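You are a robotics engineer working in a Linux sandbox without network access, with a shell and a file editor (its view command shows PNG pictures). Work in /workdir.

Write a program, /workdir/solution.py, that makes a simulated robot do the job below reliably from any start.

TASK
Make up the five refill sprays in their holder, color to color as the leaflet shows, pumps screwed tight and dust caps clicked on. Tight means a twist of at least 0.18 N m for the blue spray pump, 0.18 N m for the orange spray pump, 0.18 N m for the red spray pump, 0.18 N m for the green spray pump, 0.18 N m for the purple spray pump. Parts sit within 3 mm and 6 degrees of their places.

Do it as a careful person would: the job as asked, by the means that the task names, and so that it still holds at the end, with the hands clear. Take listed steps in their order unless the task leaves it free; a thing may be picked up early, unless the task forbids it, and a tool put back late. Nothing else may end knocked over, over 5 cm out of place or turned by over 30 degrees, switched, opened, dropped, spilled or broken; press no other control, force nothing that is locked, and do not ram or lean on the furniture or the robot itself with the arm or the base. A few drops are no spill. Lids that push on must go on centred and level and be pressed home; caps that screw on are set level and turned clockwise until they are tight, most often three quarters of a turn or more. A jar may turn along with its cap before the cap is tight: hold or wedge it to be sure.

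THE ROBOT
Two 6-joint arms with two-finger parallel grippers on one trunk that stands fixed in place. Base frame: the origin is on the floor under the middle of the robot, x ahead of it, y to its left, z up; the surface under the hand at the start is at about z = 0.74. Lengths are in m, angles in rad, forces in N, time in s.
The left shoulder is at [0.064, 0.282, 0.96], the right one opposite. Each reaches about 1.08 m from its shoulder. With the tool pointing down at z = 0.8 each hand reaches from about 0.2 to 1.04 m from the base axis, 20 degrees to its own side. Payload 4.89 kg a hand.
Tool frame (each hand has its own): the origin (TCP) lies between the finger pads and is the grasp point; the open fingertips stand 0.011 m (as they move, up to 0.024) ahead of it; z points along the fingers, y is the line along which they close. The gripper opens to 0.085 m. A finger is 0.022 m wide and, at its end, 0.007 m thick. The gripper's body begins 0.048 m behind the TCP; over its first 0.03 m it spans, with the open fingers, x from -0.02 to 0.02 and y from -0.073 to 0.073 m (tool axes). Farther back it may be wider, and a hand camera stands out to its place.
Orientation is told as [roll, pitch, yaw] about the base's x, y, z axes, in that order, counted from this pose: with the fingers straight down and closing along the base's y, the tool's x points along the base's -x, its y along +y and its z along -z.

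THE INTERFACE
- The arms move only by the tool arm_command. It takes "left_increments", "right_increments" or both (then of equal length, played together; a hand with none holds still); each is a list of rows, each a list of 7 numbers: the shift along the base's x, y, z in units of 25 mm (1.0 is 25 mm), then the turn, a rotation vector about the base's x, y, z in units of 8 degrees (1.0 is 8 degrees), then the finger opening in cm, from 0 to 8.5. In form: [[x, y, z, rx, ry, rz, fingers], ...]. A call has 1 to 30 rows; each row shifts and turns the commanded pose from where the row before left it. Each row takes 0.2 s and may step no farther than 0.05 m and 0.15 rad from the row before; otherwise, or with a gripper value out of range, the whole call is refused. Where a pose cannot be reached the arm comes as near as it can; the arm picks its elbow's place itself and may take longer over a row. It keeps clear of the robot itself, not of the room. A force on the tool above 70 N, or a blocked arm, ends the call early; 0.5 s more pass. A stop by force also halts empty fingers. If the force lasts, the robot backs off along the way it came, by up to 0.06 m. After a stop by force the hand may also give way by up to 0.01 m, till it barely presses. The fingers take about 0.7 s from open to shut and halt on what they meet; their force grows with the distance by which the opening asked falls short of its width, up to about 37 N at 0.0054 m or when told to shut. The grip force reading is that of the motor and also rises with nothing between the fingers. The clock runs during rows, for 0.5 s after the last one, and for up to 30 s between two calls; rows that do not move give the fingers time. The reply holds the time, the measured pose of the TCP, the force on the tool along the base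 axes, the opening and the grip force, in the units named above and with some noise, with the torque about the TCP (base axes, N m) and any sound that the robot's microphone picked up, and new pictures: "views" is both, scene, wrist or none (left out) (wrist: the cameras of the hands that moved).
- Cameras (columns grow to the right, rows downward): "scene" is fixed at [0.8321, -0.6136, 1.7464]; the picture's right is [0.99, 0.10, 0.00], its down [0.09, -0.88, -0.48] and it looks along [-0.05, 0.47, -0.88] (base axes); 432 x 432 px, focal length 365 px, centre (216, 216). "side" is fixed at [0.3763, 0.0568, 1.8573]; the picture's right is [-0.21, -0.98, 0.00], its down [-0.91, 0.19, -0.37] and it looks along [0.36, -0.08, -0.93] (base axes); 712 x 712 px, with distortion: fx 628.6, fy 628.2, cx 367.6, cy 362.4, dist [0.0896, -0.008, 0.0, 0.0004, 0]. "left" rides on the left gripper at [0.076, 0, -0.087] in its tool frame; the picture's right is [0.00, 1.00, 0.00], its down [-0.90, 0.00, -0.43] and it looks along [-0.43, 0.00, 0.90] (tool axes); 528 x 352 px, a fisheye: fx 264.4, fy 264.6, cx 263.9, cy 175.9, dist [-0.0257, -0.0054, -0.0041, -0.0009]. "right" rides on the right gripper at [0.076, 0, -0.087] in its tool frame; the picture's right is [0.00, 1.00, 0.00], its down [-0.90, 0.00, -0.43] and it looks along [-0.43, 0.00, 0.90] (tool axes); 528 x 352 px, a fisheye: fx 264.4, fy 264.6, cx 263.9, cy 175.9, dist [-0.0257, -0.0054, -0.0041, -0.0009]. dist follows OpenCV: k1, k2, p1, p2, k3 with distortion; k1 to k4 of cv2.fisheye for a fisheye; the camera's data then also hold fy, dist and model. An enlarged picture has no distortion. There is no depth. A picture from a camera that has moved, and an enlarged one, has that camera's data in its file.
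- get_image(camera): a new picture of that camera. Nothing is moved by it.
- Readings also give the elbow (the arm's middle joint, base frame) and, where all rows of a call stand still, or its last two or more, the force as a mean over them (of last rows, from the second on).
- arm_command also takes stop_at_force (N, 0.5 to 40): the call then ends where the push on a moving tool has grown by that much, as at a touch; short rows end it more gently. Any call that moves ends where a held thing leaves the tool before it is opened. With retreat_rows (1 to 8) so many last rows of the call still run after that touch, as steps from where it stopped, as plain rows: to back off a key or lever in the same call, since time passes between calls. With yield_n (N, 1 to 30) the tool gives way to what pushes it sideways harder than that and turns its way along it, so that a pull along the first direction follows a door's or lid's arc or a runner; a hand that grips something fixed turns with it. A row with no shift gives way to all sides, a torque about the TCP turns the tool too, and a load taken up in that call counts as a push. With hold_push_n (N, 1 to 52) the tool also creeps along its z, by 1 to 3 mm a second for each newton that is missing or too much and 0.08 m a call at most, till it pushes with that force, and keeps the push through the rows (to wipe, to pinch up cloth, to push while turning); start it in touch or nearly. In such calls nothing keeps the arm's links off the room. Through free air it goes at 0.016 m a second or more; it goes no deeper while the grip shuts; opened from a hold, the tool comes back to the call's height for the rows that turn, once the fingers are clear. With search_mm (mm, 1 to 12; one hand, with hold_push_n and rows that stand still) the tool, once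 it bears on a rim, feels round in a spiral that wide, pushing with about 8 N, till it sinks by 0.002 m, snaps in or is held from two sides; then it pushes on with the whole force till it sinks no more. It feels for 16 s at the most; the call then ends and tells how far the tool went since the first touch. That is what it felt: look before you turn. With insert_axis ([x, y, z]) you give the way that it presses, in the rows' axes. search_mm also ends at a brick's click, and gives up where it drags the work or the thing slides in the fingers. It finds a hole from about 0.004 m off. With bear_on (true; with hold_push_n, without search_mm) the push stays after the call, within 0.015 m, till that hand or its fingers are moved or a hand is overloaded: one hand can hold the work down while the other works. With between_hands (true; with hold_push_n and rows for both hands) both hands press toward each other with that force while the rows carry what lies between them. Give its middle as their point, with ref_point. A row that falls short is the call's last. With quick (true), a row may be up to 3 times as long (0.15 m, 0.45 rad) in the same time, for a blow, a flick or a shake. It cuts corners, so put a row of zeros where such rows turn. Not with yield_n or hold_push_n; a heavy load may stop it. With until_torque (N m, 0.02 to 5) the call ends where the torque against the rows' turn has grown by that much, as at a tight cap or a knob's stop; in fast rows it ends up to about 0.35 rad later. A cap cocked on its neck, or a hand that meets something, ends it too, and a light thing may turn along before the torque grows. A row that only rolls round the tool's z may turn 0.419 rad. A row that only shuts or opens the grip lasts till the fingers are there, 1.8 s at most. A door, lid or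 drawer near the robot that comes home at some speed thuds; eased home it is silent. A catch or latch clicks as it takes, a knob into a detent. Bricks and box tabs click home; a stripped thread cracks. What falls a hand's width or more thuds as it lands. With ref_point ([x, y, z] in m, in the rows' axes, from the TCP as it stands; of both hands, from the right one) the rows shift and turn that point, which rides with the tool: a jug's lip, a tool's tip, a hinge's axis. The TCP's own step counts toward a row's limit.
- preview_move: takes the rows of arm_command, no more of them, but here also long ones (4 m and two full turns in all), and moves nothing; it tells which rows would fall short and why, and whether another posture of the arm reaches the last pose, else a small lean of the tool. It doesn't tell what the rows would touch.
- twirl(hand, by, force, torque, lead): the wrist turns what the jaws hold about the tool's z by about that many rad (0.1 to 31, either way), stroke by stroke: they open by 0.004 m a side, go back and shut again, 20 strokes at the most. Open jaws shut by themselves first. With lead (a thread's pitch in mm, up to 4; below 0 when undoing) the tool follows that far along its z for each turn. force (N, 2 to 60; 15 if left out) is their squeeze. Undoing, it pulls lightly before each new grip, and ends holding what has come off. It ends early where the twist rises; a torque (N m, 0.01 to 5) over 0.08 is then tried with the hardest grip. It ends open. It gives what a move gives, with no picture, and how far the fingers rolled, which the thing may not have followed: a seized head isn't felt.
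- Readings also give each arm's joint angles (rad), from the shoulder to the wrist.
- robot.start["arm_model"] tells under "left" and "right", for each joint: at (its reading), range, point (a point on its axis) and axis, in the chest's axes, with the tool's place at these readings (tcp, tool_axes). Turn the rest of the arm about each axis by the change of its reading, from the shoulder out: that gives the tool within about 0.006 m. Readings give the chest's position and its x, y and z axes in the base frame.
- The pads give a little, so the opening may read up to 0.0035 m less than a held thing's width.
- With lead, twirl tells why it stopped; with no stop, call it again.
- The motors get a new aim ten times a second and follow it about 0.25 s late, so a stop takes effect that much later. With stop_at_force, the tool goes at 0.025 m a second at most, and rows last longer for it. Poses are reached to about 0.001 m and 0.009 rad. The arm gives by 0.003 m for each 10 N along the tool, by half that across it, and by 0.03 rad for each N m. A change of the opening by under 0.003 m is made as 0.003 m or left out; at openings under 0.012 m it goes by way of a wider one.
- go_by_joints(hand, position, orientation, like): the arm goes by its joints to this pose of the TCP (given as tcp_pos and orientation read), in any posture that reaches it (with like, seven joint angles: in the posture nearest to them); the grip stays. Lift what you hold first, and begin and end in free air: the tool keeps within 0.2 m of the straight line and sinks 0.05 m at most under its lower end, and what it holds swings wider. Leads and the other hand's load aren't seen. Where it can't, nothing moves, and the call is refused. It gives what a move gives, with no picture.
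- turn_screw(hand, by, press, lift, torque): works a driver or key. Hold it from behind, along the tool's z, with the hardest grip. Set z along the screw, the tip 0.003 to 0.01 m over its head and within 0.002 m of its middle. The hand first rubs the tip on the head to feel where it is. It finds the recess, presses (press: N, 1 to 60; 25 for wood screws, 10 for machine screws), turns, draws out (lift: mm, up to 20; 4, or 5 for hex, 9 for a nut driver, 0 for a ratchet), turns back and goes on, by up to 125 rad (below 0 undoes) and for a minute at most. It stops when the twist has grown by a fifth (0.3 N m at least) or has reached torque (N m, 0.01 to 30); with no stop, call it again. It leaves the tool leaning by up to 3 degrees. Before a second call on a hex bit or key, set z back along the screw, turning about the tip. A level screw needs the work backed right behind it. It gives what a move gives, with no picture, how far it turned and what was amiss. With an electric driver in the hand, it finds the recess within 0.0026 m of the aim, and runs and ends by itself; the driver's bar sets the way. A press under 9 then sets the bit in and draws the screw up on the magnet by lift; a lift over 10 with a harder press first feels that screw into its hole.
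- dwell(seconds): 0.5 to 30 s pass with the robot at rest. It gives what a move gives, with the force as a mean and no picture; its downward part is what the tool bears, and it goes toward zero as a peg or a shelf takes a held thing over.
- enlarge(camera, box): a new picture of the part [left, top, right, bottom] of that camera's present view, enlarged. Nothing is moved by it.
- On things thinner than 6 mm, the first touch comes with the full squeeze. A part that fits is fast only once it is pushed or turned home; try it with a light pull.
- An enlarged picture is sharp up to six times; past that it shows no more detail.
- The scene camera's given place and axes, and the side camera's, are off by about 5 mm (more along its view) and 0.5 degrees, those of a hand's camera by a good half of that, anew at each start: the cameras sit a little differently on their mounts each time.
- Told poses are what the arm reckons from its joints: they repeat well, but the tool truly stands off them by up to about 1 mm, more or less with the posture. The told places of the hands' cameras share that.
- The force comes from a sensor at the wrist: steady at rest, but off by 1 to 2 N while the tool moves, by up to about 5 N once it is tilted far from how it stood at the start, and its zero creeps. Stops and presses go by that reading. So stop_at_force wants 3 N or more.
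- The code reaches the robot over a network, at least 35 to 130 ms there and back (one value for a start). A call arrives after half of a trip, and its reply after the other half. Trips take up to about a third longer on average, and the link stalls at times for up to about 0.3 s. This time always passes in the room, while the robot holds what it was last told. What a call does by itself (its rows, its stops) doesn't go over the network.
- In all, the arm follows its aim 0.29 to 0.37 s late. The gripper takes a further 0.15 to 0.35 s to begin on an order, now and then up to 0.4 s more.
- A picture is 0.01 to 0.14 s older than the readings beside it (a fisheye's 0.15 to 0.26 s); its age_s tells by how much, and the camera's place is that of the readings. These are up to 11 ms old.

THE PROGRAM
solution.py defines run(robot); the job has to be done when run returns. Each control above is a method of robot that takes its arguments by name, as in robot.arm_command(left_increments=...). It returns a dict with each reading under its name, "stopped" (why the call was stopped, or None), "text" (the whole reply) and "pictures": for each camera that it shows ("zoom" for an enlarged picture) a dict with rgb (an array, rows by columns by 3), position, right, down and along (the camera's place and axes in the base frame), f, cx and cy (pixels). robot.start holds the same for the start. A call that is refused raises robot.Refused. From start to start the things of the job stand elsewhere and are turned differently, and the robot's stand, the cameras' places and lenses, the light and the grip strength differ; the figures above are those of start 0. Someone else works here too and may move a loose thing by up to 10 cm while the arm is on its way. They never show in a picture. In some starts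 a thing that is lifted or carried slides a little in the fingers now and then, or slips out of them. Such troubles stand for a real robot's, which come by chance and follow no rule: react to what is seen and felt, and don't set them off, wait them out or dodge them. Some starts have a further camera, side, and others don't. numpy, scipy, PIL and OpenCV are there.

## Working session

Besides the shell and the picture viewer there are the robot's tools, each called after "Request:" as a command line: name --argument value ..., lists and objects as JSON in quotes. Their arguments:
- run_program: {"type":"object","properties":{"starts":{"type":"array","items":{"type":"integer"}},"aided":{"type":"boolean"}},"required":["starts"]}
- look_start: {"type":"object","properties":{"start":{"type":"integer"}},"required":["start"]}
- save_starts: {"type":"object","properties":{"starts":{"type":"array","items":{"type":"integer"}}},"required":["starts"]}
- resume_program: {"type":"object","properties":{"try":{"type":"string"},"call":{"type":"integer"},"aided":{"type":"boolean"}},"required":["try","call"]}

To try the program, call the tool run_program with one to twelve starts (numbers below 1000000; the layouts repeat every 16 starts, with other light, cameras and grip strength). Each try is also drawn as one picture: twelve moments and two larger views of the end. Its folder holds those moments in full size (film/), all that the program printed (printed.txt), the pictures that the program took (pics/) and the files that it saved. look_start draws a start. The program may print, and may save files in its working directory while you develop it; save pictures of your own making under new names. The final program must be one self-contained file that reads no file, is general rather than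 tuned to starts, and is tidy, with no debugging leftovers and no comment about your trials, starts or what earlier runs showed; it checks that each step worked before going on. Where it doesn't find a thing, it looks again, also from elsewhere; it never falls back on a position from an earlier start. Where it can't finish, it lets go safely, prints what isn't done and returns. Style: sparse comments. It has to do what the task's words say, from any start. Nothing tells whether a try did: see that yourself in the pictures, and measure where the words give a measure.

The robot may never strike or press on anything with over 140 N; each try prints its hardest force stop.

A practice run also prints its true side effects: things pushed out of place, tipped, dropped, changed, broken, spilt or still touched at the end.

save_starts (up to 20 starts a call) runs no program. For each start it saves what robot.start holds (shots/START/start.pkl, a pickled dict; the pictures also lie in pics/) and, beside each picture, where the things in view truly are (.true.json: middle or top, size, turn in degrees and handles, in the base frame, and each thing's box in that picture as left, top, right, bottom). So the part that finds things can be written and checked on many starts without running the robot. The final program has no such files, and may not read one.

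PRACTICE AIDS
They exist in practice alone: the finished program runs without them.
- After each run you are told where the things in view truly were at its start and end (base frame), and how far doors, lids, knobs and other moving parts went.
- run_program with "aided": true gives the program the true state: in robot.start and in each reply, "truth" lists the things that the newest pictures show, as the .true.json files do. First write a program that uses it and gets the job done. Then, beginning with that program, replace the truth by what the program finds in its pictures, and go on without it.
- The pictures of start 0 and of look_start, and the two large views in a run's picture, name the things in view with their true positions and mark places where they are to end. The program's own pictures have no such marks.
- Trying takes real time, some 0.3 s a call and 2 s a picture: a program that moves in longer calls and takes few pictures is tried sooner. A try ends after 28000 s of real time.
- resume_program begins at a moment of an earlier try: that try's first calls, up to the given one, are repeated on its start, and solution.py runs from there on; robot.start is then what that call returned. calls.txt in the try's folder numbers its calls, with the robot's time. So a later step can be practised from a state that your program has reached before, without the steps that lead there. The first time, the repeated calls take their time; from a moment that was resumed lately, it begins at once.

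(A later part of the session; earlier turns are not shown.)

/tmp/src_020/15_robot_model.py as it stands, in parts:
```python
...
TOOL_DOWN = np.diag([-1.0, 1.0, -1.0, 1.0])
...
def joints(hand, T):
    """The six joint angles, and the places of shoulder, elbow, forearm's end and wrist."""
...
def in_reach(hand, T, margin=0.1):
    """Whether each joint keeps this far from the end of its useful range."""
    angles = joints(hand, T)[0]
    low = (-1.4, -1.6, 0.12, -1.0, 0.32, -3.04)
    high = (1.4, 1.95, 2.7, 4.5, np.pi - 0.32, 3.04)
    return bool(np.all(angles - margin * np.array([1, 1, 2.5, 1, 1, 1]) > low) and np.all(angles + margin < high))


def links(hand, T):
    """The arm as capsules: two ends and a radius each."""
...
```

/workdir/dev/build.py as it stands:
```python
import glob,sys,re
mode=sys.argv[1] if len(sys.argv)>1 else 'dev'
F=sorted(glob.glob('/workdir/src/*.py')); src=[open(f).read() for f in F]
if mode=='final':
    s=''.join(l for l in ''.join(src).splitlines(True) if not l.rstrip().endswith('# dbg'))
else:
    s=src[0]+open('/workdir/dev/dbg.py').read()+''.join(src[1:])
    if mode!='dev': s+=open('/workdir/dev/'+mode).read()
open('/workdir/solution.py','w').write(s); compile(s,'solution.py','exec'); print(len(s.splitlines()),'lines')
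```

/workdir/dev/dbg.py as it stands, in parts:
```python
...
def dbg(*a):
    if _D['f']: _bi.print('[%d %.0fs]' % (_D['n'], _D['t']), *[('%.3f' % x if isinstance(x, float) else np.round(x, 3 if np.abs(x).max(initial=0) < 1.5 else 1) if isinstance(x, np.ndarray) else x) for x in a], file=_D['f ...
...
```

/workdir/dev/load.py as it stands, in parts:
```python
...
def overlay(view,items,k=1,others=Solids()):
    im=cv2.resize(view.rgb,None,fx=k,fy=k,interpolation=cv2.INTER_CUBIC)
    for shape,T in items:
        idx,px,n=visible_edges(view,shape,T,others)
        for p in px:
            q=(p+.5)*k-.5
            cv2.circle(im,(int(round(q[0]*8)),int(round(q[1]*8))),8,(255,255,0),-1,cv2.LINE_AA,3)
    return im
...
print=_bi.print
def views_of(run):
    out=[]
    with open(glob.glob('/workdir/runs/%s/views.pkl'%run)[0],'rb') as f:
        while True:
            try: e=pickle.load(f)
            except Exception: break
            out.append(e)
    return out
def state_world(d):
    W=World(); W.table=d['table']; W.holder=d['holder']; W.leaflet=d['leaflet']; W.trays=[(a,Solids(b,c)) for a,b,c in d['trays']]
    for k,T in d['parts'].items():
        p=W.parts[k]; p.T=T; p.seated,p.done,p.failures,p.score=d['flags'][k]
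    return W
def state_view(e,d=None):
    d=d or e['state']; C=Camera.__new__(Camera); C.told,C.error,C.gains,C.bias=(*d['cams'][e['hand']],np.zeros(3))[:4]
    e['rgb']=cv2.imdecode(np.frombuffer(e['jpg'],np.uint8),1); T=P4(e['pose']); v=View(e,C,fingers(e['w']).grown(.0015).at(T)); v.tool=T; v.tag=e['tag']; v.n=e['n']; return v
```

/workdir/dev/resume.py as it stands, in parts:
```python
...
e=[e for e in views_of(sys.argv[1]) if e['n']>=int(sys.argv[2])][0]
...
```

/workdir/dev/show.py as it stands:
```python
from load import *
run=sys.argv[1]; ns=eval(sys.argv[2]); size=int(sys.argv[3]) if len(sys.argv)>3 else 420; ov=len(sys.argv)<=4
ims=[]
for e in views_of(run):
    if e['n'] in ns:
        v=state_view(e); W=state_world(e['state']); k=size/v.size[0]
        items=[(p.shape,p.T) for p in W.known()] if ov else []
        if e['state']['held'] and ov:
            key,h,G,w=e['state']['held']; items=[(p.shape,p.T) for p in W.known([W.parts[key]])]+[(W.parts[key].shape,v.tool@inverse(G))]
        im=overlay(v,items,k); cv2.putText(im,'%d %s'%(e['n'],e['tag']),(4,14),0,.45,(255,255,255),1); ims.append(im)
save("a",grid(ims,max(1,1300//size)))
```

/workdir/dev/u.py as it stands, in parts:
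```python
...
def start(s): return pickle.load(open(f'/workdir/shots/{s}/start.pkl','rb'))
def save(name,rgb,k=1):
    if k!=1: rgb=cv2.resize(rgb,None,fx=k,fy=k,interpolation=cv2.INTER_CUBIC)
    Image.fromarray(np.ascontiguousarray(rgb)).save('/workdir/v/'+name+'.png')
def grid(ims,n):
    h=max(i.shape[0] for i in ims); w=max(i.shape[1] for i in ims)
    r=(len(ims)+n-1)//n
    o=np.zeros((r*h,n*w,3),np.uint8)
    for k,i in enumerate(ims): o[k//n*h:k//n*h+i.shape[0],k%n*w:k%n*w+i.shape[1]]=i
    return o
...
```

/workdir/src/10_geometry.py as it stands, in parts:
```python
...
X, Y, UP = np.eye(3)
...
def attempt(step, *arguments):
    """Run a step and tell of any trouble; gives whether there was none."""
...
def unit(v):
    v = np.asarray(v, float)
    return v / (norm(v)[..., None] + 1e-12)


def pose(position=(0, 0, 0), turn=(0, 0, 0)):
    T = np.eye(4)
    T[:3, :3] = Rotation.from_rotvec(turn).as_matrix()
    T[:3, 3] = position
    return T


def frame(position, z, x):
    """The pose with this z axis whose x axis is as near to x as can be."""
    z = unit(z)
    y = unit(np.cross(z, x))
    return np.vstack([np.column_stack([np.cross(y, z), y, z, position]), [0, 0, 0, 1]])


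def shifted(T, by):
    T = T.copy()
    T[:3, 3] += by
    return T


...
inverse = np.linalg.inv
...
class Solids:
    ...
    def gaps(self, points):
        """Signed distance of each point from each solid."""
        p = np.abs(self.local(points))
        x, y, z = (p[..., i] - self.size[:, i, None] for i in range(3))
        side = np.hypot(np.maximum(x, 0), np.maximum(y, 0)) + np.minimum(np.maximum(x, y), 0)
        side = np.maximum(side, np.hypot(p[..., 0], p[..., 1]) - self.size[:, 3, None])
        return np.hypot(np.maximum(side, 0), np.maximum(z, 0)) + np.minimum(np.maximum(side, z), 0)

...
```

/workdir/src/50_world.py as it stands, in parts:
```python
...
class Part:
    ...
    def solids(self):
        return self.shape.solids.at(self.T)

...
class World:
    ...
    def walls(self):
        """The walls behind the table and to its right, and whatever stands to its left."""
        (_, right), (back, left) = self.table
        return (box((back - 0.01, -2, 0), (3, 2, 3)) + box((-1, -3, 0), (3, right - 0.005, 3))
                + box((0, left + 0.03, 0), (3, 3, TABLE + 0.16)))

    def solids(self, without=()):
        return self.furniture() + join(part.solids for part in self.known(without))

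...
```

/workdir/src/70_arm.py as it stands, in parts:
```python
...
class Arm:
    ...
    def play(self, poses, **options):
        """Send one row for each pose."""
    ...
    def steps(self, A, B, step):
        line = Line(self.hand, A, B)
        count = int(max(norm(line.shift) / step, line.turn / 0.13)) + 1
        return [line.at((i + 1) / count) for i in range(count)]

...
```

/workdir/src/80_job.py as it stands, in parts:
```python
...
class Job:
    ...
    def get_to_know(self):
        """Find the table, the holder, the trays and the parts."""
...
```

```bash
cd /workdir/dev; export OMP_NUM_THREADS=1 OPENBLAS_NUM_THREADS=1; cat > q8.py <<'E'
from load import *
run='021_start4'
E=[e for e in views_of(run) if e['n']==849][0]; W=state_world(E['state']); print(W.table)
for l in open('/workdir/runs/%s/moves.txt'%run):
    n=int(l.split()[0]); 
    if 'blocked' in l or n in (686,725,847,868,871):
        import re
        a=re.findall(r'\[([^\]]*)\]',l); p=eval(a[0]); o=eval(a[1]); h={'l':'left','r':'right'}[l.split()[2]]
        T=pose(p,Rotation.from_euler('xyz',o).as_rotvec())@TOOL_DOWN
        q,pts,_,ax=joints(h,T); print(n,h,p,o,'q',q.round(2),'q6 read',l.split('q6')[1].split()[0],'blocked' in l); print('    ',pts.round(3).tolist(),ax.round(2))
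        print('    gaps',[round(float((W.solids()+W.walls()).gaps(np.linspace(a,b,8)).min()-r),3) for a,b,r in links(h,T)])
E
python q8.py; cat resume.py x_one.py x_resume.py
```

```text
[[ 0.299 -0.768]
 [ 1.116  0.528]]
686 left (0.4583, 0.0234, 0.7938) (0.012, 1.04, -3.082) q [-0.83  0.87  2.18  3.88  0.85 -2.59] q6 read -2.588 False
     [[0.06, 0.42, 0.96], [0.28, 0.18, 1.233], [0.303, 0.154, 0.843], [0.25, 0.014, 0.916]] [ 0.46 -0.5   0.74]
    gaps [0.18, 0.431, 0.055, 0.06, 0.093, 0.083]
725 right (0.4553, 0.0246, 0.7991) (-0.005, 1.053, 3.131) q [0.9  0.88 2.09 3.79 2.32 2.58] q6 read -2.583 False
     [[0.06, -0.42, 0.96], [0.264, -0.164, 1.231], [0.307, -0.111, 0.845], [0.245, 0.026, 0.919]] [0.42 0.53 0.74]
    gaps [0.348, 0.43, 0.057, 0.062, 0.095, 0.086]
847 right (0.4801, -0.1006, 0.7908) (0.009, 1.049, 3.136) q [0.64 0.91 2.32 4.17 2.13 2.78] q6 read -2.782 False
     [[0.06, -0.42, 0.96], [0.329, -0.22, 1.221], [0.303, -0.24, 0.83], [0.27, -0.097, 0.911]] [0.47 0.35 0.81]
    gaps [0.32, 0.419, 0.042, 0.047, 0.069, 0.079]
850 right (0.5179, -0.1001, 0.7815) (-0.014, 1.045, 3.117) q [0.58 0.93 2.25 4.14 2.07 2.81] q6 read -2.812 True
     [[0.06, -0.42, 0.96], [0.346, -0.234, 1.213], [0.334, -0.242, 0.821], [0.309, -0.098, 0.903]] [0.48 0.31 0.82]
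    gaps [0.311, 0.411, 0.033, 0.038, 0.036, 0.07]
868 left (0.4794, -0.0989, 0.7916) (0.014, 1.042, -3.126) q [-0.94  0.94  1.87  3.59  0.8  -2.53] q6 read -2.527 False
     [[0.06, 0.42, 0.96], [0.261, 0.143, 1.212], [0.337, 0.037, 0.843], [0.27, -0.099, 0.914]] [ 0.41 -0.57  0.71]
    gaps [0.171, 0.412, 0.055, 0.06, 0.074, 0.08]
871 left (0.5274, -0.0992, 0.7647) (-0.002, 1.045, 3.135) q [-0.88  1.02  1.77  3.63  0.85 -2.61] q6 read -2.606 False
     [[0.06, 0.42, 0.96], [0.293, 0.141, 1.181], [0.378, 0.039, 0.812], [0.318, -0.098, 0.886]] [ 0.43 -0.51  0.74]
    gaps [0.177, 0.379, 0.024, 0.029, 0.021, 0.053]
926 left (0.5037, 0.0273, 0.7789) (0.005, 1.051, -3.119) q [-0.74  0.94  2.11  3.95  0.93 -2.7 ] q6 read -2.698 True
     [[0.06, 0.42, 0.96], [0.313, 0.188, 1.211], [0.339, 0.164, 0.821], [0.294, 0.024, 0.899]] [ 0.46 -0.42  0.79]
    gaps [0.187, 0.409, 0.033, 0.038, 0.044, 0.066]
1044 right (0.5262, -0.0002, 0.7799) (-0.007, 1.052, -3.142) q [0.74 0.95 2.03 3.89 2.19 2.71] q6 read -2.716 True
     [[0.06, -0.42, 0.96], [0.314, -0.186, 1.207], [0.362, -0.142, 0.821], [0.316, -0.002, 0.9]] [0.45 0.41 0.79]
    gaps [0.328, 0.405, 0.033, 0.038, 0.029, 0.067]
1066 right (0.5219, -0.0001, 0.7813) (-0.003, 1.056, -3.14) q [0.75 0.95 2.03 3.89 2.2  2.71] q6 read -2.712 True
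     [[0.06, -0.42, 0.96], [0.312, -0.184, 1.208], [0.358, -0.141, 0.821], [0.311, -0.001, 0.9]] [0.45 0.42 0.79]
    gaps [0.329, 0.406, 0.033, 0.038, 0.032, 0.068]
# python dev/resume.py 015_start12 302 [x_extra.py]: build a solution that carries on from the state saved at that view
from load import *
import base64,subprocess,zlib
e=[e for e in views_of(sys.argv[1]) if e['n']>=int(sys.argv[2])][0]
blob=base64.b64encode(zlib.compress(pickle.dumps(e['state'],2))).decode()
print('state of call',e['n'],'held',e['state']['held'] is not None)
open('dev/x_resume.py','w').write('''
import base64,zlib
def _restore(self):
    d=_pk.loads(zlib.decompress(base64.b64decode(%r))); W=self.world
    W.table=d['table']; W.holder=d['holder']; W.leaflet=d['leaflet']; W.trays=[(a,Solids(b,c)) for a,b,c in d['trays']]
    for k,T in d['parts'].items():
        p=W.parts[k]; p.T=T; p.seated,p.done,p.failures,p.score=d['flags'][k]; p.failures=0
    for h,a in self.arms.items():
        a.camera.told,a.camera.error,a.camera.gains,a.camera.bias=d['cams'][h]; a.read(self.robot.start)
Job.get_to_know=_restore
'''%blob+(open('dev/'+sys.argv[3]).read() if len(sys.argv)>3 else ''))
subprocess.run(['python','dev/build.py','x_resume.py'])

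def _tr(self,tag):
    r=self.robot.get_image(camera='scene')
    print(tag,[(t['name'],t.get('centre'),) for t in r['truth'] if 'green' in t['name']], len(r['truth']))
def _work(self):
    self.get_to_know()
    p=self.world.parts['green','cap']; p.T=self.world.seat(p); p.seated=True
    _tr(self,'start')
    hand,aim=self.planner.overhead(p,self.arms); a=self.use(hand); a.set_fingers(.04)
    T=over_point(p.T[:3,3]+.004*UP,aim,offset=(0,0,.018)); self.go(a,shifted(T,.05*UP)); a.move([T],.01); a.set_fingers(0); a.move([shifted(T,.012*UP)],.003); _tr(self,'pulled'); print(a.heard,a.width)
    a.move([T],.003); a.set_fingers(.04); a.move([shifted(T,.05*UP)],.01); _tr(self,'end')
    a,h=self.feel_top(p,38); print('felt',h,a.heard)
Job.work=_work

import base64,zlib
def _restore(self):
    d=_pk.loads(zlib.decompress(base64.b64decode('eJzNmgdYVEuyx0EEFHPAdFXMYs4BQc41Xq+IylEUr4IypAER6cNBRC9JcUiiKIoEERAEJUhQgqTZrdp8N+ecc3757Uv7qnrOjOzqfZf9dt/7nn4OzXTX//Svuru6asbMEWnCyTvE2cnJKUE4B45xCXGlph5uio8SIyISks8lpq4+HXFei1p9Ljlejw3XtPBUj9NaVMT5hCRdS47QPYSLbZhHQqStV4wMcLomXCPILDIqIskjKoEbHsJNPsUk3EPc6Gd8uB6bsE6MsojRqvDIEWNUMdY7wDlgRMAIixhnSEbqqYlkOT5kBFlEbxUT8nJzxERVTPIOcJFqfmLywYMH9/+R/siXACddTDHlmd1C1lHvrk1h0Pv2WCxXoO0trLk0FZ5iLVixHRrQErAF8vCZAuUJk+EqZmI+PlLEVDNNyFMV03Qx3STnaT4fHxmliRlmF7Pkmmmmyc5SxRs82ZEBIy1itnkSP7CTBkM3PoDOFRlYDY/A6jIDO30gG3uwVYF67IpdOwOu71XisANa3oBSqMFGBfvxCrRAj20YWI/gHZrgvTSbwhHo0Ma54OPJ9F4v3PCK2DMaHiuL4QmULpwU6kbvdiRi8UVohuq9YI3aCFcy0Ep/W5UM3RQbj534WHH6H/9gmyLmMPRcVXjpYp4pxJ0XJyo8Oj5KF/Pt1AuYeqEqFjmoF9uo22n0+EOb8A52y+dixdrla9bhg2jl8qiV0HESy7HafwRmwS3onTiPnjbnAjSv4gFghRqo8nFYQtvhle+G4l3ogsFzkAVN0IyDb0Gbss6J2AvC8T75ZBAGN62idRvUoctfPY99EpfND08NwYe+tMANwyBewsRLVeGti2Um246nnZskloeKFd525pXMvEoVqx3Ma2zMbTQ+1Quu7EGLfPQkvD8WrFsj02k97kLtIniSgtl4yx8KJ8zcsw8baJk1bAjBHBqiQEH6PrvhSgWzI+RuJK7IbYF4a+wILFNW+EEltp7FCiyCQewYiQVOy6ENB/2h3p2E7cQ7DmA2WNOoZzjIaxl5nSrW62KDyY64kRE3qWIzI7owZI7YYoNscR5i/eeC0IjteDvQNBEeg/WVZ9mbvlh1CArhXgJ0/PmoIaP5VPLhhOwPpvgrJ/SB+v+HcxninPd51l84H7GVV9hHFdt04etYYT9e4e2q8DdW2CIU2/oWslVvehz061AMucrQ9pDHvt+Qv/1w8SbPf4cqdupilylH7LYj7GGEvap4y3EO9w2JuG1QPD0De+WJCIPMSdC7D7NNFFyuQm8Ynb2WEOzxXz+TYmwF3sQmOovQdQJy4QUPUzyh2s9ujTeOUGCtnToL8v3xyXqz29qteIuE+iFvfPCoE9hDh/G62XtbOHbBFYpEldhB0c1+GudPwbaFo6B9WIfxbUbdr4oAXRxwLFUgcx5UxSHbNSgP42Eb6dK//jBCOZQ5/j75/3Ee/3ROf6NjEMS+VVVxRBdHHb4NZt8eU8Vxw7cWEWLzbJjT//YxECd4Qu+o4qQuTtG+Do2SF05iuKYnibA0cdo7ZCT9bopPjhJnZMphOq/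rlH6FW4Rj/hE8/0hVRDnOQPTLuwhzvbw24NNoqFBMkBuHbeT7fk4mjk1WIXPj2xcU2qv163HwwiRsUjyxBTKDJ+AA37l92BOK192iyHTESrpyH9MtO3CMNn3zbKjGJ/HBmKMEx2A3DC6BsqMKFk/aBw8gN+GCMofu9Haswwe2u8gvAu7RsCJ8v2UcukQx7BGzKmJ1EWfLss5r4QkxUeKsmaDj7dDnGDpBFecd0IkvoReFBgcvTYNHijMU0nXah0YChWUXsXPFAp9TCuRFrthAM+qmM39oP022FXNsuVgRtELN2fFsDU9dJrsGX/QnwwqoohOeu3oXDCj6eDdszoDnPgr2QVsA5sB9yCbJ2/A0Hp6Qdxn6nUNQPw6bhgktGFpTRZIudFOIC72rRUWKZCa+YCdOYeKLqkh1EF+yET9jkTy4fggap6RDsSKwfA3dHldxkJmhfA8Wu4dBzR4FHmA/1EJjGC1Mo7KcFqgKX8AVHqdggTs2wwt/FvCEssiDkD/usOK5GOrnEHgWNCiL4y54QOaOw2AdH0BKj7DBZY+CraOPccply9Ju4H2wxI6HW8OCvszQ76oiTRfptkQrRouKShAZjJ1px85i7CuquOrAzrZh95ABdCZHms6Oh3paIuta6IOH4bZV7IAB6Mc78yeFUU8peefK2At4nQN8DifIOHDKtiPcIsOmQvc4FqA8+3b6DnwOeTEKdrlNwXvpJ+EuVwSYE7Ub7nDeSscn/01ohFujzig0Pp+ys5v4TMKvwMqjWOE6TPZrzG5RRY4ucm27PDFZS6SDncfw+Xb4Aoa/ropCB/wNG3wrW8AtX1rlWkmMt7CQyoMX0BxEOxerN2DtjHi8cVTxMmPV0UDKl6meaB+HtZdNQVw9rB4DTW/jQ2kbhc+x2HnaplNyo/e5rQvAXMq0rSMhk95pu4hdwWBdCi3YuHZM0EllYUjiBplctyr71gYJrB/mJr/JzEWquKWL2ybzGbnNE89HimKLuGMHvsvAJaq45wAufVlL4PMUM9xzpmOlpK1eCkWXp2ONEqk7Y8E6mrBF8TkzEnOPeFI3FE6G25h3iQYQQSf9qxVwgw2DgSPgFaoaHsWB9VI81mOfaxBFMqjDh3FQkUHXugWs55ZjAzyLXkxjoCoVexYl2Xb4LYoDLZD1BpaQPz8YuYyRy1VRoYv7JvNZM6FW2lEfMGqVKqodqDUvzzNHlfZtsZR9tCq+5PnSJCygZOMhxScshh7MPnVKp8Pnm0AL2ERTa1T8UrEgYgOPAesiyMUKnU42m0MVXh1JGE1n6OhSqGoeg1l4M5EC2bQMqEjZlqGTe3Kc8Ol6vIbX9iu0rwY86Hjbkqass4G7hgn7kGFrVVGni0cmczLD1tthGxj2sSqeOGAbbbBNZJwydRlWXzRhpQJlG+joViefw2aFsoNrmLsN6y/EKJBNZ9Z6zps2Ox3hq1CasiCNxoB1FubNwvbjbIs5ntC9i4rDerNy+U26jrCFCvoGxRWKsSLN+81jSnTs7iVYNjWReFu3T+P8T0Lu9p0FfX7DhGxiyGZVtOjiqcmcwZCtdsg2hmxXRYcD8tnLzQtNO3EwzX07PTAOLVTf56TSNiwghEVU5lJnia+y9ZT3SS7n6aiWYwlYNp/jIYqf2RWzRrAlFDpnYNVGzDIpZ+lIV0J5GD6EEqDYVxAyPwgrAunUkk0P3MVMKAynBa91gfuH7VlsFT5fvG7DMFGfM2qnKrp00W0y5zFqjx31BaP2qqLPgdpvQ33KxrVQErFiKsWIVmXBBopK1evgOdQogR7QfxIerYhQTkLl0v0CuPo9jHn+0LeXB9BsK3bSJVI0U5ris/1TbEnHKrppschj7wJo57jkN3rbjrkzImh4I5bBC7y5Zf9GsM6OwicbDND0VCw85z5MzgHmHFSFVRcf4rjEGVdi8rlE8WGLADswMvBHVPFRB/DHXkbiTZRkXAnff5h2m0t80kzIpLyC042nWDCZFvfG6v0014EZeO/EOs6yFox+a3U6D1E2H0HLeo3t8DYUuruPWnaCzB5g6RxoIkUKS1iDlcTRQvdS7wll9u6UcXuw8i0adJ+Si9tYYaQbUOIBzV5BYBkW8ceZ+BOq+KQuPsVhiUDfs4N+mkE/o4rPOkA/ZxT9vIlLlTdO0AXaBnUKDsRB1ukAfMGoyxakQO4CE922AVD5ziLoorjUqMS4vAklB3iEsgrvHoAqF1rAOiUWGkdi71QoOA7Wi3ugmUJvyT6KR4Eqdqe/i5khCmRhhXfYFnMoWM8fgKJtxrKeXQa9eB0qIGdYmJ9nzC+o4ou6+BIHJML8sh3zK4z5VVV8zYH5dRtmF2N2XYaW+NHvQK1yhB5cu2gRR1JyelEsPMR8ilEq/dJDl+UTyD4pg9KS7bRxHy+UETe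aItSggqUnyP6sq8+mA9h9lLKybrdReBO6ebGbaFmpzIQi/6NgXWjCKkol6lKPkGgundwabDSWdSZYfDB3FhQMi/cbzPtNVXxLF9/m2ES837Hzfpd5v6eK7zt4f/CyUKaNWuPhDp3zZSLVxR8NQucBW17B7q7zPA0tcXyL4sAi9xjM5ShchK3uUHLclkd50ZboWZ8iBSDraNA+KMGc3ZQT6/AU78+FG5xJBWI1NhzGosUUnduxx3NVKlbHKRtnhSRTAiLj0+0gX7ydQAnlcHB/yLg/UsWPdfETjk+E+1M77s8Y9+eq+IUD95dDcGt2rQ+ZL7flbMiLTYduqtrrFN8Rp+kcN+DgJCItDqUctzqNKgNCbcJmOq4dhELjwDpz4WRod5L2UO47VgRjxQWwRkLmvH1bxtMCW1PptBZh/zzsXETuKKMQjvmnsYxrLdLIOk5xmHG9/Og6vutG19xwcH/FuL9WxW908Vt7+hQRnih+ZxG/t2P/HWP/vSr+wYH9jy939Tq8fToMCufx3Vo4EfKgbS5k4wOwXsDMeFqBNvd0SuGBwnUKlE6gOIWl0LUds2npaBhdSdB+kSZcxwIXYSBgrB/2RrGroGguXN10mKLVbiqCyvG+4p3MH1Rn+NBD7mFvCnN3YqMnZkrug4GQC49PkkubhsH9T8z9z6r4F138Kwcr4v2DnfffmPffVfEfDt7/fFkF0u3Q7I6lPn68s6wnsXUKpeo3+MqFzJB5u1eNSqZ83oS1bmZaSr5y4dpyzJpLGX2BEoQ9OzOOsOVYrEkYk4QdVAWGQCctZjHe30zBCq/Cg/F+aH2D0id4HopFWHAQ75xQoHEVVM6l2kpu6BZsX7UmaJik/8Wkf1Q1J2f+zNmZXjlq/c6ijaCmgay5cNsjRxtJP1XNlV7t7Jobd0n8ZlKMjqNls7i78HJXJ8G1uXiVyhda7lVBaR4UQctjFA+ovLSF7pcqwj9GN2sVnVoLD1LC1tPS9UxkYyoSqueuxZI5/lQkTlyijKYMmULYi5Ue88yUIoPVJ37lptmphxXf7UcoQHTZwOvpCiiGZ/rw0DV3nvooizZKUo2WDvCQDshgB4wZ4oCxhgPGyaHjhzpggsMBMooPpzikeu2mhzkYC4ZdG0LJdipzrzst/AuKw/D4dKhyH0ne/GBXTDRcMUnyTZaumCJdkceumDrEFZ6GK6bJodOHumKGwxXyU6BarBmXgl3x+FSBB2OglFKHF8ilhHV65JQlSYvhGljHQvZkKHWFeqQC8gE2xiYtwdtYrATsNc+deI4sscAcQyG8DgpTla3x4Vg8xQnLFXfXzZgftQQyFboX8mg3PaEg0AFXOD0jf9ZHxEgXuMIzzNoDj72G87WTNtNwwixJ9oZ0wmx2QrL8oCA6PjwmSZtDb6RpcxnbbPLOzQ1wer8vJZMiwuPDNQ/Ni2Xt3xhq8+i3vNwcbb58yALpPhfzK18aagul991CxvDkWnb674QmjoHaImOSi6X9Enq1aEtl21tOeBn3x8uJxfGT4/gRpONBOqu3ncY+pyhsUbTlhswKabpSyqyS7dVSZg33X3hVhqcTgllJphm082g6aw2dddJ2vdTZINsbpc4m7s98VWccY1mwg5bv6Zkw/kJqs6G0RVpvlUo+sr1NKvlyf/6rSuP51N3YSPfGXTpQd1nKz5DaLs39pZQi229KqR3cf4elnF+Bg8da4NR9mM1wOw2dXdJ2t9TZI9t7pc5b3F/56pTGMlxBaFIk5FMaTUL7DKG3pfF+KRQg2wekUCD31786IRbawPXHXsifyEIHDaFD0viwFAqSbVUKHeH+1te7GyjfrXai0qWOoqN21FAKltbHpNJx2Q6RSie4v+f1bKHI3/5W+27nKb1jCJ2UxqekUKhsh0mh09wP3rlxQ86BaZ12xjgH4XKoyXYO5Ffo72oR9OOVAxFpHAge4qxFGU+NluYx8qlm2Y6l19ds2gRvLPbCF5t588cZxmelQbw0PifbCXLK57n/PZrya7SYH4p3YtfmWZjPjkw0xIQU0KRYkmzrUiyZ+7/8ejG5LC/g2UIK5oUBrHbBUEuRChelWqpsX5Jql7n/O+8/tTgoPEQFWus2FnvXEEuTAulSLEO2M6VYFvf/9PVi7DPvA/yR26l3eJmvGFpXpX221Lom2xaplcP9v399wMBn4ZC3LJrTOy3X0MmTtvlSp0C2r0udQu7/w+v3XeoIzN2BjVDLQjcMoZvSuEgK3ZLt21KomI05iXn1WHHImE0VTzvFsGos4y1xx1C7KxVKpNo92S6VamVsPkaq5b0maijYunIuto5nT5UbUhXS/L6UqpTtB1Kqim35RvXOy3tdVGyk5OfmfOxfxJTVhliNFHgoxWplu06KPaLXZPnpQUT4uSSt3plvpwYWl2/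GR0Xr2mP+1X59P3G2Xd+NUqTJecj13ew8NJWD+2MwH3onL92qrPE8CTc1rOcPv9afoqz9MfRcokLUuhYfhdAt3goP4JmSvoZq6kYcsOVipSlY4Jk09qASSRd25wTIDwKrkxsUnE7Y+zZQYnz9JFTD9f3HFAq1pWoKdEpByN8+K0Lwk5SJM/RJ2BHOn7188NXdYrjpqaRqla5pkwHDwG43sDvkgGdDsZ87sPnTBuxdE36ZSi+GcAuDGiiKDKIq1PUUzbNvDdyLAWs8PIYn0a5opZTrTprfrOmb44gXn1G58ciosqA4lX6v1NI0YrozA8ug2dPLT8HicWDdRmlKZ4yyPW4X9sFAkqbQPZhD92Ar7Ui23YSDoTtCTcHD4e40uLskVrfk7hnK/cLg7pUD+gxul2ta/8toHL1RGzCi8aAcZnV+v6zkQ6zNrppAdhexP1zxgRsRCtSMj1O0DxuTASmCcjIfGTqZjxqT+Zgc8PGXk/mEYwm8JFlRuB69wF9xolyxeo9p3mLFaS1YqIodxAFV0T5pPOdTUuY9+ZxP83N07TP0QyZrWmyMWdc+O3Tnf854+uel2ReGboEv/skWgH6qwEtdICsyWIEKbIByLwqpDbz7YSAOGqAGr+q8Wyl8ZPos3H+ZNr/ZNH2e/RupwQWXfJaeCFbwBhSMO7kGnmx4+QVzjQfe2kgladV6BbIXpFG5aJOK90hH/nytgSunov3YOHLjpOFt/S8Z3viyxPqK9MZXh3r9awb31+WAbwzl/qaDu4PUPM/Q/i0z/vsAVOkhy3yxZ6MCN6kCgeuJk5crU7HqIhSase40f68J2TFcvzltAutFoDTcl9J7acrfzWVvQQvURSrUfLTA+fy042CNnYK9mH8Ku5eRdeVccwjFkbpIcur11dB/wDDWA+ng9MPTaTOHA/8tA/7bku07Ev67Q+G/Z8B/Xw74wcst90MOu7zRmX4yL80zGDirGK+FkKcr2o8M9R9L459I9Z8OVf+Zof5zOeAXL9V/6XDs/CEbmojsO5qaRGmd7oqWQLBqvzKe9Gsp9Bv5pN/atvTvHBHeHBUfqf2efj2YvPq/AeuVN3A='))); W=self.world
    W.table=d['table']; W.holder=d['holder']; W.leaflet=d['leaflet']; W.trays=[(a,Solids(b,c)) for a,b,c in d['trays']]
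    for k,T in d['parts'].items():
        p=W.parts[k]; p.T=T; p.seated,p.done,p.failures,p.score=d['flags'][k]; p.failures=0
    for h,a in self.arms.items():
        a.camera.told,a.camera.error,a.camera.gains,a.camera.bias=d['cams'][h]; a.read(self.robot.start)
Job.get_to_know=_restore

def _tr(self,tag):
    r=self.robot.get_image(camera='scene')
    print(tag,[(t['name'],t.get('centre'),) for t in r['truth'] if 'green' in t['name']], len(r['truth']))
def _work(self):
    self.get_to_know()
    p=self.world.parts['green','cap']; p.T=self.world.seat(p); p.seated=True
    _tr(self,'start')
    hand,aim=self.planner.overhead(p,self.arms); a=self.use(hand); a.set_fingers(.04)
    T=over_point(p.T[:3,3]+.004*UP,aim,offset=(0,0,.018)); self.go(a,shifted(T,.05*UP)); a.move([T],.01); a.set_fingers(0); a.move([shifted(T,.012*UP)],.003); _tr(self,'pulled'); print(a.heard,a.width)
    a.move([T],.003); a.set_fingers(.04); a.move([shifted(T,.05*UP)],.01); _tr(self,'end')
    a,h=self.feel_top(p,38); print('felt',h,a.heard)
Job.work=_work
```

```bash
cd /workdir; export OMP_NUM_THREADS=1 OPENBLAS_NUM_THREADS=1; cat > dev/x_one.py <<'E'

def _work(self):
    self.get_to_know()
    a=self.arms['right']; r=a.reply
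    print(r['right_joint angles'], r['right_elbow'], list(self.robot.start.get('pictures',{})))
    a.play(a.steps(a.T,shifted(a.T,(.036,0,-.008)),.003)+[shifted(a.T,(.036,0,-.008))]*2); r=a.reply
    print(r['right_tcp_pos'],r['right_joint angles'], r['right_elbow'],r['stopped'],joints('right',a.T)[:2])
    l=self.arms['left']
    T=frame((0.42,0.0,0.86),unit((-.35,-.9,-.25)),UP)
    for T in (frame((0.45,0.12,0.9),unit((0.1,-.9,-.3)),UP),):
        print(in_reach('left',T)); attempt(self.go,l,T); self.robot.get_image(camera='left')
    self.robot.get_image(camera='scene')
    for i in range(6):
        a.play([shifted(a.T,(0,0,-.002))]*3); r=a.reply
        print(r['right_tcp_pos'],r['right_joint angles'], r['right_elbow'],r['stopped'],joints('right',a.T)[1][2])
        if r['stopped']: break
    self.robot.get_image(camera='left')
Job.work=_work
E
python dev/resume.py 021_start4 849 x_one.py
```

```text
2250 lines
state of call 849 held False
```

Request:
resume_program --try "021_start4" --call 848

```text
start 4: the program ran to its end; ended at 2196 s after 12 calls; force stops 0; side effects: none; picture: runs/022_start4/film.png
truly, at the start (base frame, m): bottle holder middle [0.742, -0.09, 0.76], turned -90.0 degrees; blue refill bottle middle [1.012, 0.225, 0.789], turned -70.0 degrees; blue refill pod middle [0.694, 0.24, 0.762], turned -90.0 degrees; orange refill bottle middle [0.828, 0.296, 0.793], turned -137.0 degrees; orange refill pod middle [0.842, -0.017, 0.758], turned 46.0 degrees; red refill bottle middle [0.711, -0.562, 0.789], turned 175.0 degrees; red refill pod middle [0.71, 0.41, 0.758], turned 180.0 degrees; green refill bottle middle [0.511, 0.051, 0.789], turned 132.0 degrees; green refill pod middle [0.711, -0.478, 0.762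], turned -89.0 degrees; purple refill bottle middle [0.569, -0.231, 0.789], turned 28.0 degrees; purple refill pod middle [0.734, -0.439, 0.762], turned 4.0 degrees; blue spray pump middle [0.656, 0.373, 0.755], turned 122.0 degrees; blue dust cap middle [0.841, 0.069, 0.754], turned 129.0 degrees; orange spray pump middle [0.76, 0.138, 0.805], turned -134.0 degrees; orange dust cap middle [0.765, 0.405, 0.754], turned -152.0 degrees; red spray pump middle [0.787, 0.231, 0.76], turned -88.0 degrees
truly, at the end (base frame, m): bottle holder middle [0.742, -0.09, 0.76], turned -90.0 degrees; blue refill bottle middle [0.75, 0.046, 0.799], turned 92.0 degrees; blue refill pod middle [0.751, 0.046, 0.838], turned -111.0 degrees; orange refill bottle middle [0.75, -0.022, 0.799], turned -90.0 degrees; orange refill pod middle [0.75, -0.021, 0.838], turned 39.0 degrees; red refill bottle middle [0.75, -0.089, 0.799], turned -89.0 degrees; green refill bottle middle [0.75, -0.158, 0.799], turned -179.0 degrees; green refill pod middle [0.75, -0.158, 0.838], turned -58.0 degrees; purple refill bottle middle [0.75, -0.226, 0.799], turned 92.0 degrees; blue spray pump middle [0.75, 0.046, 0.829], turned 82.0 degrees; blue dust cap middle [0.526, 0.025, 0.753], turned 91.0 degrees; orange spray pump middle [0.75, -0.022, 0.829], turned -160.0 degrees; orange dust cap middle [0.75, -0.022, 0.874], turned -179.0 degrees; red spray pump middle [0.75, -0.089, 0.829], turned 46.0 degrees; red dust cap middle [0.75, -0.089, 0.874], turned -120.0 degrees; green spray pump middle [0.75, -0.158, 0.829], turned 155.0 degrees
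[0.637, 0.909, 0.0, 2.316, 4.17, 2.126, -2.782] [0.3252, -0.215, 1.2212] []
[0.5163, -0.1007, 0.783] [0.581, 0.932, 0.0, 2.248, 4.143, 2.079, -2.819] [0.3409, -0.227, 1.214] None (array([0.5831, 0.9293, 2.248 , 4.1407, 2.0798, 2.8196]), array([[ 0.06  , -0.42  ,  0.96  ],
       [ 0.3443, -0.2325,  1.2143],
       [ 0.3325, -0.2402,  0.8226],
       [ 0.3064, -0.0969,  0.9047]]))
False
the left arm has no clear route
[0.5165, -0.1007, 0.7812] [0.581, 0.937, 0.0, 2.246, 4.147, 2.079, -2.82] [0.3429, -0.2261, 1.2111] None [ 0.3327 -0.2402  0.8207]
[0.5166, -0.1006, 0.779] [0.581, 0.944, 0.0, 2.244, 4.15, 2.079, -2.82] [0.3439, -0.225, 1.2089] None [ 0.3328 -0.2401  0.8185]
[0.5165, -0.1007, 0.7768] [0.581, 0.951, 0.0, 2.241, 4.156, 2.079, -2.82] [0.345, -0.224, 1.2069] None [ 0.3327 -0.2402  0.8163]
[0.5165, -0.1008, 0.7749] [0.581, 0.956, 0.0, 2.239, 4.159, 2.079, -2.82] [0.3459, -0.2231, 1.205] None [ 0.3327 -0.2403  0.8144]
[0.5164, -0.1008, 0.7726] [0.581, 0.963, 0.0, 2.236, 4.163, 2.079, -2.82] [0.348, -0.2219, 1.2029] None [ 0.3326 -0.2403  0.8121]
[0.5164, -0.1009, 0.7706] [0.581, 0.969, 0.0, 2.234, 4.166, 2.079, -2.82] [0.3489, -0.2219, 1.1999] None [ 0.3326 -0.2404  0.8101]
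Not done: blue cap, green cap, purple cap
```

```bash
cd /workdir; grep -n -B16 -A14 "purple bottle did not go in" runs/021_start6/dbg.txt | cut -c1-230; echo; sed -n '405,425p' runs/021_start9/dbg.txt | cut -c1-200; echo;  grep -n -A32 "PRACTICE DROP green pod" runs/021_start7/dbg.txt | cut -c1-200
```

```text
47-[156 359s] inhand green bottle loose [ 0.89  0.04 -0.17] -0.4deg final [0.52 0.02 0.1 ] -0.3deg slid 0.54 0.903
48-[157 359s] holder [-0.023 -0.281  0.129] [ 0.     0.    -0.002] 0.942 True
49-[159 362s] inhand green bottle loose [ 0.82  0.16 -0.12] -0.0deg final [0.46 0.12 0.11] -0.1deg slid 0.65 0.861
50-[163 370s] down green bottle short by [0.834 0.533 0.331]
51-[166 374s] check green bottle [ 0.219 -0.06   0.118] 0.190 0.922 0.915
52-[166 374s] ===== purple bottle 0
53-[170 382s]    part purple bottle [ 0.645 -0.024  0.788] axis [-0. -0.  1.] 0.815
54-[170 382s] grip purple bottle right aside False slant 0.211 width 0.042 1
55-[173 386s] follow purple bottle [-0.21   0.078 -0.012] 0.835 0.868
56-[175 390s] follow purple bottle [-0.004 -0.046  0.174] 0.858 1.468
57-[179 399s] inhand purple bottle loose [ 0.09  0.   -1.19] 0.1deg final [ 0.09  0.   -1.19] 0.1deg slid 1.42 0.516
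58-[180 399s] holder [-0.216  0.287  0.061] [0.    0.    0.001] 0.991 True
59-[182 401s] inhand purple bottle loose [ 0.31  0.16 -0.47] 0.2deg final [ 0.14  0.16 -0.12] 0.1deg slid 0.49 0.514
60-[186 408s] down purple bottle short by [-0.4 -0.3 11.3]
61-[187 426s]   reply r [0.7987, -0.0927, 0.8386] F [-0.2, 2.3, 4.8] w 0.042 {'the right tool went since the first touch': '[-0.0007, 0.0005, 0.0001]'}
62-[188 427s] searched purple bottle short by [-0.8  0.1 11.4]
63:[189 429s] PRINT the purple bottle did not go in
64-[191 431s] inhand purple bottle loose [-0.09 -0.21 -0.66] -0.3deg final [-0.09 -0.22 -0.07] -0.0deg slid 0.70 0.526
65-[193 437s] inhand purple bottle loose [0.8  0.24 1.56] 3.3deg final [0.8  0.24 1.56] 3.3deg slid 2.98 0.355
66-[197 444s] ===== purple bottle 1
67-[203 455s]    part purple bottle [ 0.549 -0.     0.788] axis [-0.  0.  1.] 0.822
68-[203 455s] grip purple bottle right aside False slant 15.082 width 0.042 1
69-[207 465s] follow purple bottle [ 0.783 -0.063  0.022] 0.864 0.997
70-[209 469s] follow purple bottle [-0.537  0.286  0.008] 0.860 1.894
71-[212 476s]   reply r [0.6343, -0.0319, 0.958] F [0.5, -0.6, 0.2] w 0.007 {'stopped': 'stopped in row 9 (right hand): the held thing left the tool', 'heard': 'thud'}
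72-[212 476s] PRINT the part has slipped out of the right hand
73-[215 481s] ===== purple bottle 2
74-[219 487s] holder [0.028 0.068 0.268] [-0.     0.     0.005] 0.953 True
75-[219 487s] check purple bottle [-1.7  0.7  0.1] 1.176 0.161 0.000
76-[225 498s]    part purple bottle [ 0.582 -0.02   0.789] axis [0. 0. 1.] 0.818
77-[231 511s]    part purple bottle [ 0.583 -0.02   0.789] axis [0. 0. 1.] 0.843

[895 2569s] PRACTICE DROP red cap [ 0.798 -0.064  0.921]
[896 2571s] PRINT practice drop of the red cap
[899 2578s] ===== red cap 1
[903 2584s] holder [ 0.829 -0.566 -0.193] [-0.    -0.     0.003] 0.479 True
[903 2584s] bottle [-0.403 -0.067 -0.012] 0.427
[903 2584s] check red cap [ 1.373  0.288 -0.299] 0.418 0.286 0.808
[903 2584s] check red cap [1.266 0.303 0.054] 0.649 0.312 0.805
[970 2745s]    LOST red cap
[974 2758s] felt red cap 13.339
[976 2763s] PRINT the red cap was not found
[976 2763s] ===== red cap 2
[981 2775s] holder [-1.007  0.785 -0.188] [0.    0.    0.001] 0.516 True
[981 2775s] bottle [ 0.007 -0.137 -0.007] 0.480
[981 2775s] check red cap [0.713 0.107 0.441] 0.480 0.216 0.912
[981 2775s] check red cap [1.1 0.4 4.3] 0.618 0.481 0.924
[1006 2829s]    part red cap [ 0.807 -0.069  0.874] axis [-0.28  0.41  0.87] 0.637
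[1012 2843s]    part red cap [ 0.804 -0.066  0.875] axis [-0.22  0.17  0.96] 0.726
[1012 2843s] grip red cap right aside False slant 13.994 width 0.027 1
[1015 2848s] follow red cap [-0.005 -0.051  0.054] 0.814 0.958
[1017 2852s] follow red cap [-1.204  0.935  0.28 ] 0.901 1.953
[1021 2859s] inhand red cap loose [-0.31  0.25 -0.97] 2.9deg final [-0.31  0.25 -0.97] 2.9deg slid 1.61 0.981

138:[370 765s] PRACTICE DROP green pod [ 0.751 -0.107  0.891]
139-[371 767s] PRINT practice drop of the green pod
140-[374 773s] ===== green pod 1
141-[378 779s] holder [-0.431  0.173 -0.469] [ 0. -0.  0.] 0.936 True
142-[378 779s] bottle [ 0.061 -0.082 -0.028] 0.773
143-[378 779s] check green pod [-0.152 -0.277  0.16 ] 1.431 0.798 0.960
144-[378 779s] ===== purple pod 0
145-[382 786s]    part purple pod [ 0.694 -0.32   0.763] axis [0.01 0.01 1.  ] 0.882
146-[382 786s] grip purple pod right aside False slant 0.440 width 0.023 1
147-[386 794s] follow purple pod [0.06  0.114 0.05 ] 0.921 0.869
148-[388 797s] follow purple pod [-0.112  0.079  0.33 ] 0.903 1.731
149-[392 806s] inhand purple pod loose [-1.12 -0.04  0.84] 0.3deg final [-0.4  -0.05 -0.14] 0.1deg slid 0.56 0.906
150-[393 806s] holder [ 0.002 -0.038  0.162] [-0.  0.  0.] 0.875 True
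151-[393 806s] bottle [-0.219  0.101  0.012] 0.785
152-[395 808s] inhand purple pod loose [-0.72 -0.16  1.4 ] -0.0deg final [ 0.11 -0.16  0.23] -0.0deg slid 0.36 0.900
153-[395 808s] bottle [ 0.131 -0.062  0.003] 0.836
154-[399 816s] down purple pod short by [0.277 0.453 0.527]
155-[402 820s] check purple pod [0.356 0.373 0.203] 0.380 0.824 0.971
156-[402 820s] ===== blue pump 0
157-[407 833s]    part blue pump [0.576 0.272 0.756] axis [-0.96  0.29 -0.01] 0.908
158-[407 833s] grip blue pump left aside False slant 45.544 width 0.031 1
159-[411 843s] follow blue pump [-0.425 -0.036  0.275] 0.923 0.994
160-[413 846s] follow blue pump [ 0.192 -0.044 -0.004] 0.941 1.986
161-[417 857s] inhand blue pump loose [1.31 0.62 0.39] 0.1deg final [1.31 0.62 0.39] 0.1deg slid 2.31 0.953
162-[418 857s] holder [ 0.412  0.095 -0.042] [-0. -0. -0.] 0.752 False
163-[418 857s] bottle [ 0.232  0.093 -0.002] 1.000
164-[420 859s] inhand blue pump loose [-0.04 -0.01  0.02] -0.0deg final [-0.03 -0.05  0.01] -0.0deg slid 0.19 0.949
165-[420 859s] bottle [ 0.126  0.007 -0.002] 1.000
166-[424 869s] down blue pump short by [ 0.1 -0.  11. ]
167-[425 887s]   reply l [0.749, 0.0831, 0.8688] F [2.9, 3.1, 3.7] w 0.031 {'the left tool went since the first touch': '[-0.0011, -0.0007, -0.0003]'}
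168-[426 888s] searched blue pump short by [-1.6 -0.7  0.3]
169-[429 892s] check blue pump [-0.464 -1.229  0.134] 0.343 0.903 0.964
170-[429 892s] ===== blue pump 0
```

```bash
cd /workdir/dev; export OMP_NUM_THREADS=1 OPENBLAS_NUM_THREADS=1; python show.py 021_start6 "[156,175,179,182,191,193]" 430; cd ..; python - <<'E'
import glob,re,collections,numpy as np
D=collections.defaultdict(list)
for f in glob.glob('runs/02[01]_start*/dbg.txt'):
    for l in open(f):
        m=re.match(r'\[(\d+) \d+s\] inhand (\w+) (\w+) .* slid (\S+) (\S+)',l)
        if m: D[m[3]].append((float(m[5]),float(m[4]),f.split('/')[1],m[1],m[2]))
for k,v in D.items():
    a=np.array([x[:2] for x in v]); print(k,len(v),'support',np.percentile(a[:,0],[1,3,10,50]).round(2),'slid',np.percentile(a[:,1],[50,90,97,100]).round(2))
    print('   ',sorted(v)[:7])
E
```

```text
bottle 222 support [0.4  0.52 0.78 0.85] slid [0.61 1.52 3.19 8.08]
    [(0.355, 2.98, '021_start6', '193', 'purple'), (0.394, 1.06, '021_start7', '99', 'orange'), (0.396, 0.19, '020_start1002', '80', 'green'), (0.416, 1.02, '021_start7', '101', 'orange'), (0.452, 0.75, '020_start1007', '149', 'green'), (0.508, 0.76, '020_start1001', '191', 'green'), (0.514, 0.49, '021_start6', '182', 'purple')]
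pod 196 support [0.38 0.42 0.65 0.82] slid [0.47 0.87 1.22 1.85]
    [(0.278, 0.55, '020_start1008', '241', 'red'), (0.28, 0.64, '020_start1008', '244', 'red'), (0.383, 1.25, '020_start1008', '286', 'blue'), (0.387, 0.55, '020_start1001', '289', 'red'), (0.399, 0.26, '020_start1001', '286', 'red'), (0.403, 0.81, '020_start1000', '225', 'red'), (0.419, 1.48, '020_start1008', '264', 'orange')]
pump 304 support [0.15 0.29 0.61 0.84] slid [0.86 2.1  2.88 6.02]
    [(0.0, 0.0, '020_start1006', '420', 'red'), (0.0, 0.0, '020_start1006', '423', 'red'), (0.0, 0.52, '020_start1006', '490', 'green'), (0.146, 1.1, '021_start1', '539', 'green'), (0.151, 1.28, '020_start1009', '482', 'green'), (0.157, 1.09, '021_start1', '541', 'green'), (0.159, 1.63, '020_start1009', '480', 'green')]
cap 216 support [0.53 0.59 0.79 0.95] slid [0.42 0.77 1.44 2.47]
    [(0.424, 0.77, '020_start1000', '641', 'purple'), (0.453, 0.73, '020_start1008', '566', 'purple'), (0.523, 0.7, '020_start1008', '569', 'purple'), (0.561, 0.18, '020_start1000', '569', 'orange'), (0.569, 0.3, '020_start1000', '566', 'orange'), (0.584, 0.87, '021_start6', '686', 'blue'), (0.593, 1.0, '021_start7', '701', 'blue')]
```

View /workdir/v/a.png

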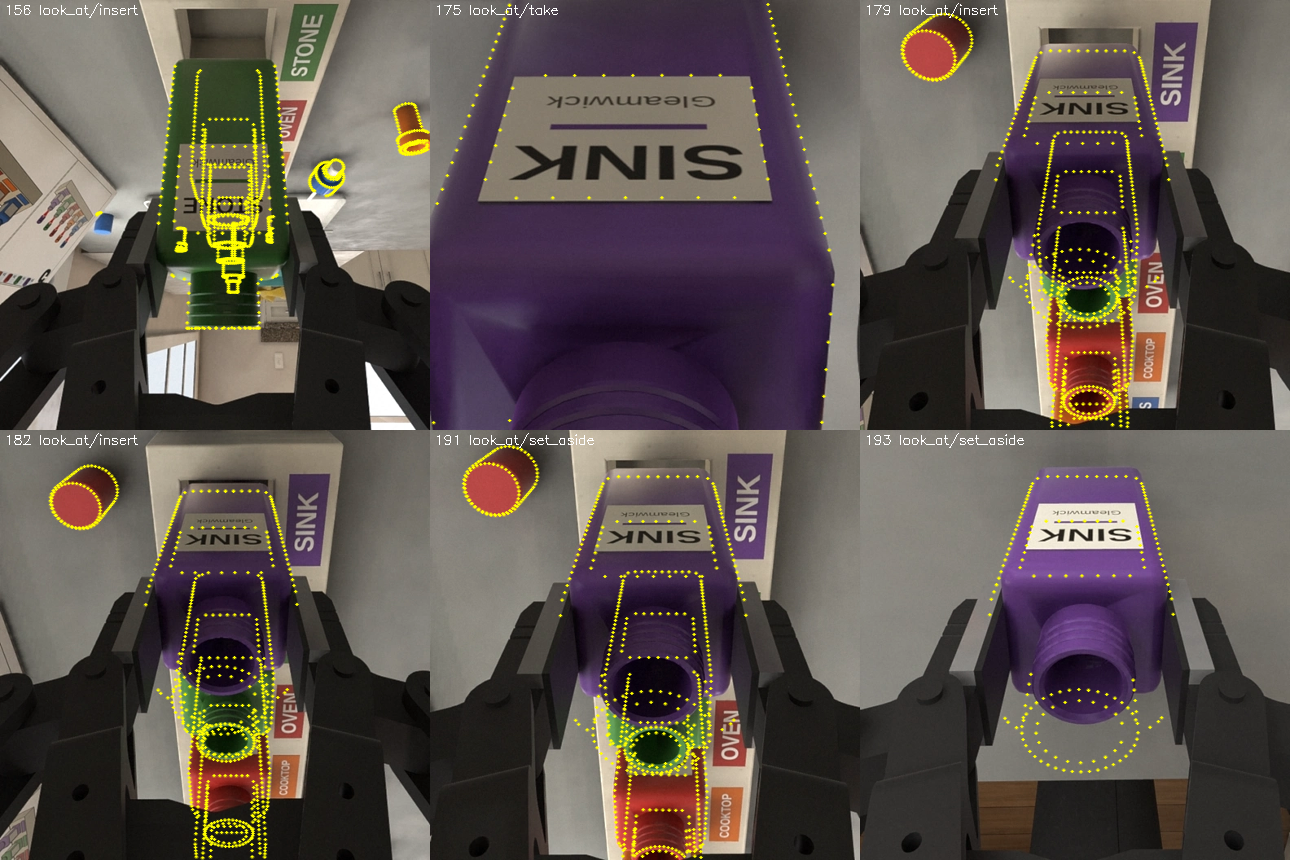

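```bash
cd /workdir/dev; export OMP_NUM_THREADS=1 OPENBLAS_NUM_THREADS=1; cat > q9.py <<'E'
from load import *
C={'020_start1006':[420,490],'021_start1':[539],'020_start1009':[480],'020_start1008':[241,286,566],'020_start1001':[191,286],'021_start7':[99],'020_start1002':[80],'020_start1007':[149]}
ims=[];size=330
for run,ns in C.items():
  for e in views_of(run):
    if e['n'] in ns:
        v=state_view(e); W=state_world(e['state']); k=size/v.size[0]
        key,h,G,w=e['state']['held']
        im=overlay(v,[(W.parts[key].shape,v.tool@inverse(G))],k); cv2.putText(im,'%s %d %s'%(run[-4:],e['n'],e['tag']),(4,14),0,.45,(255,255,255),1); ims.append(im)
save("a",grid(ims,4))
E
python q9.py
```

```text
(no output)
```

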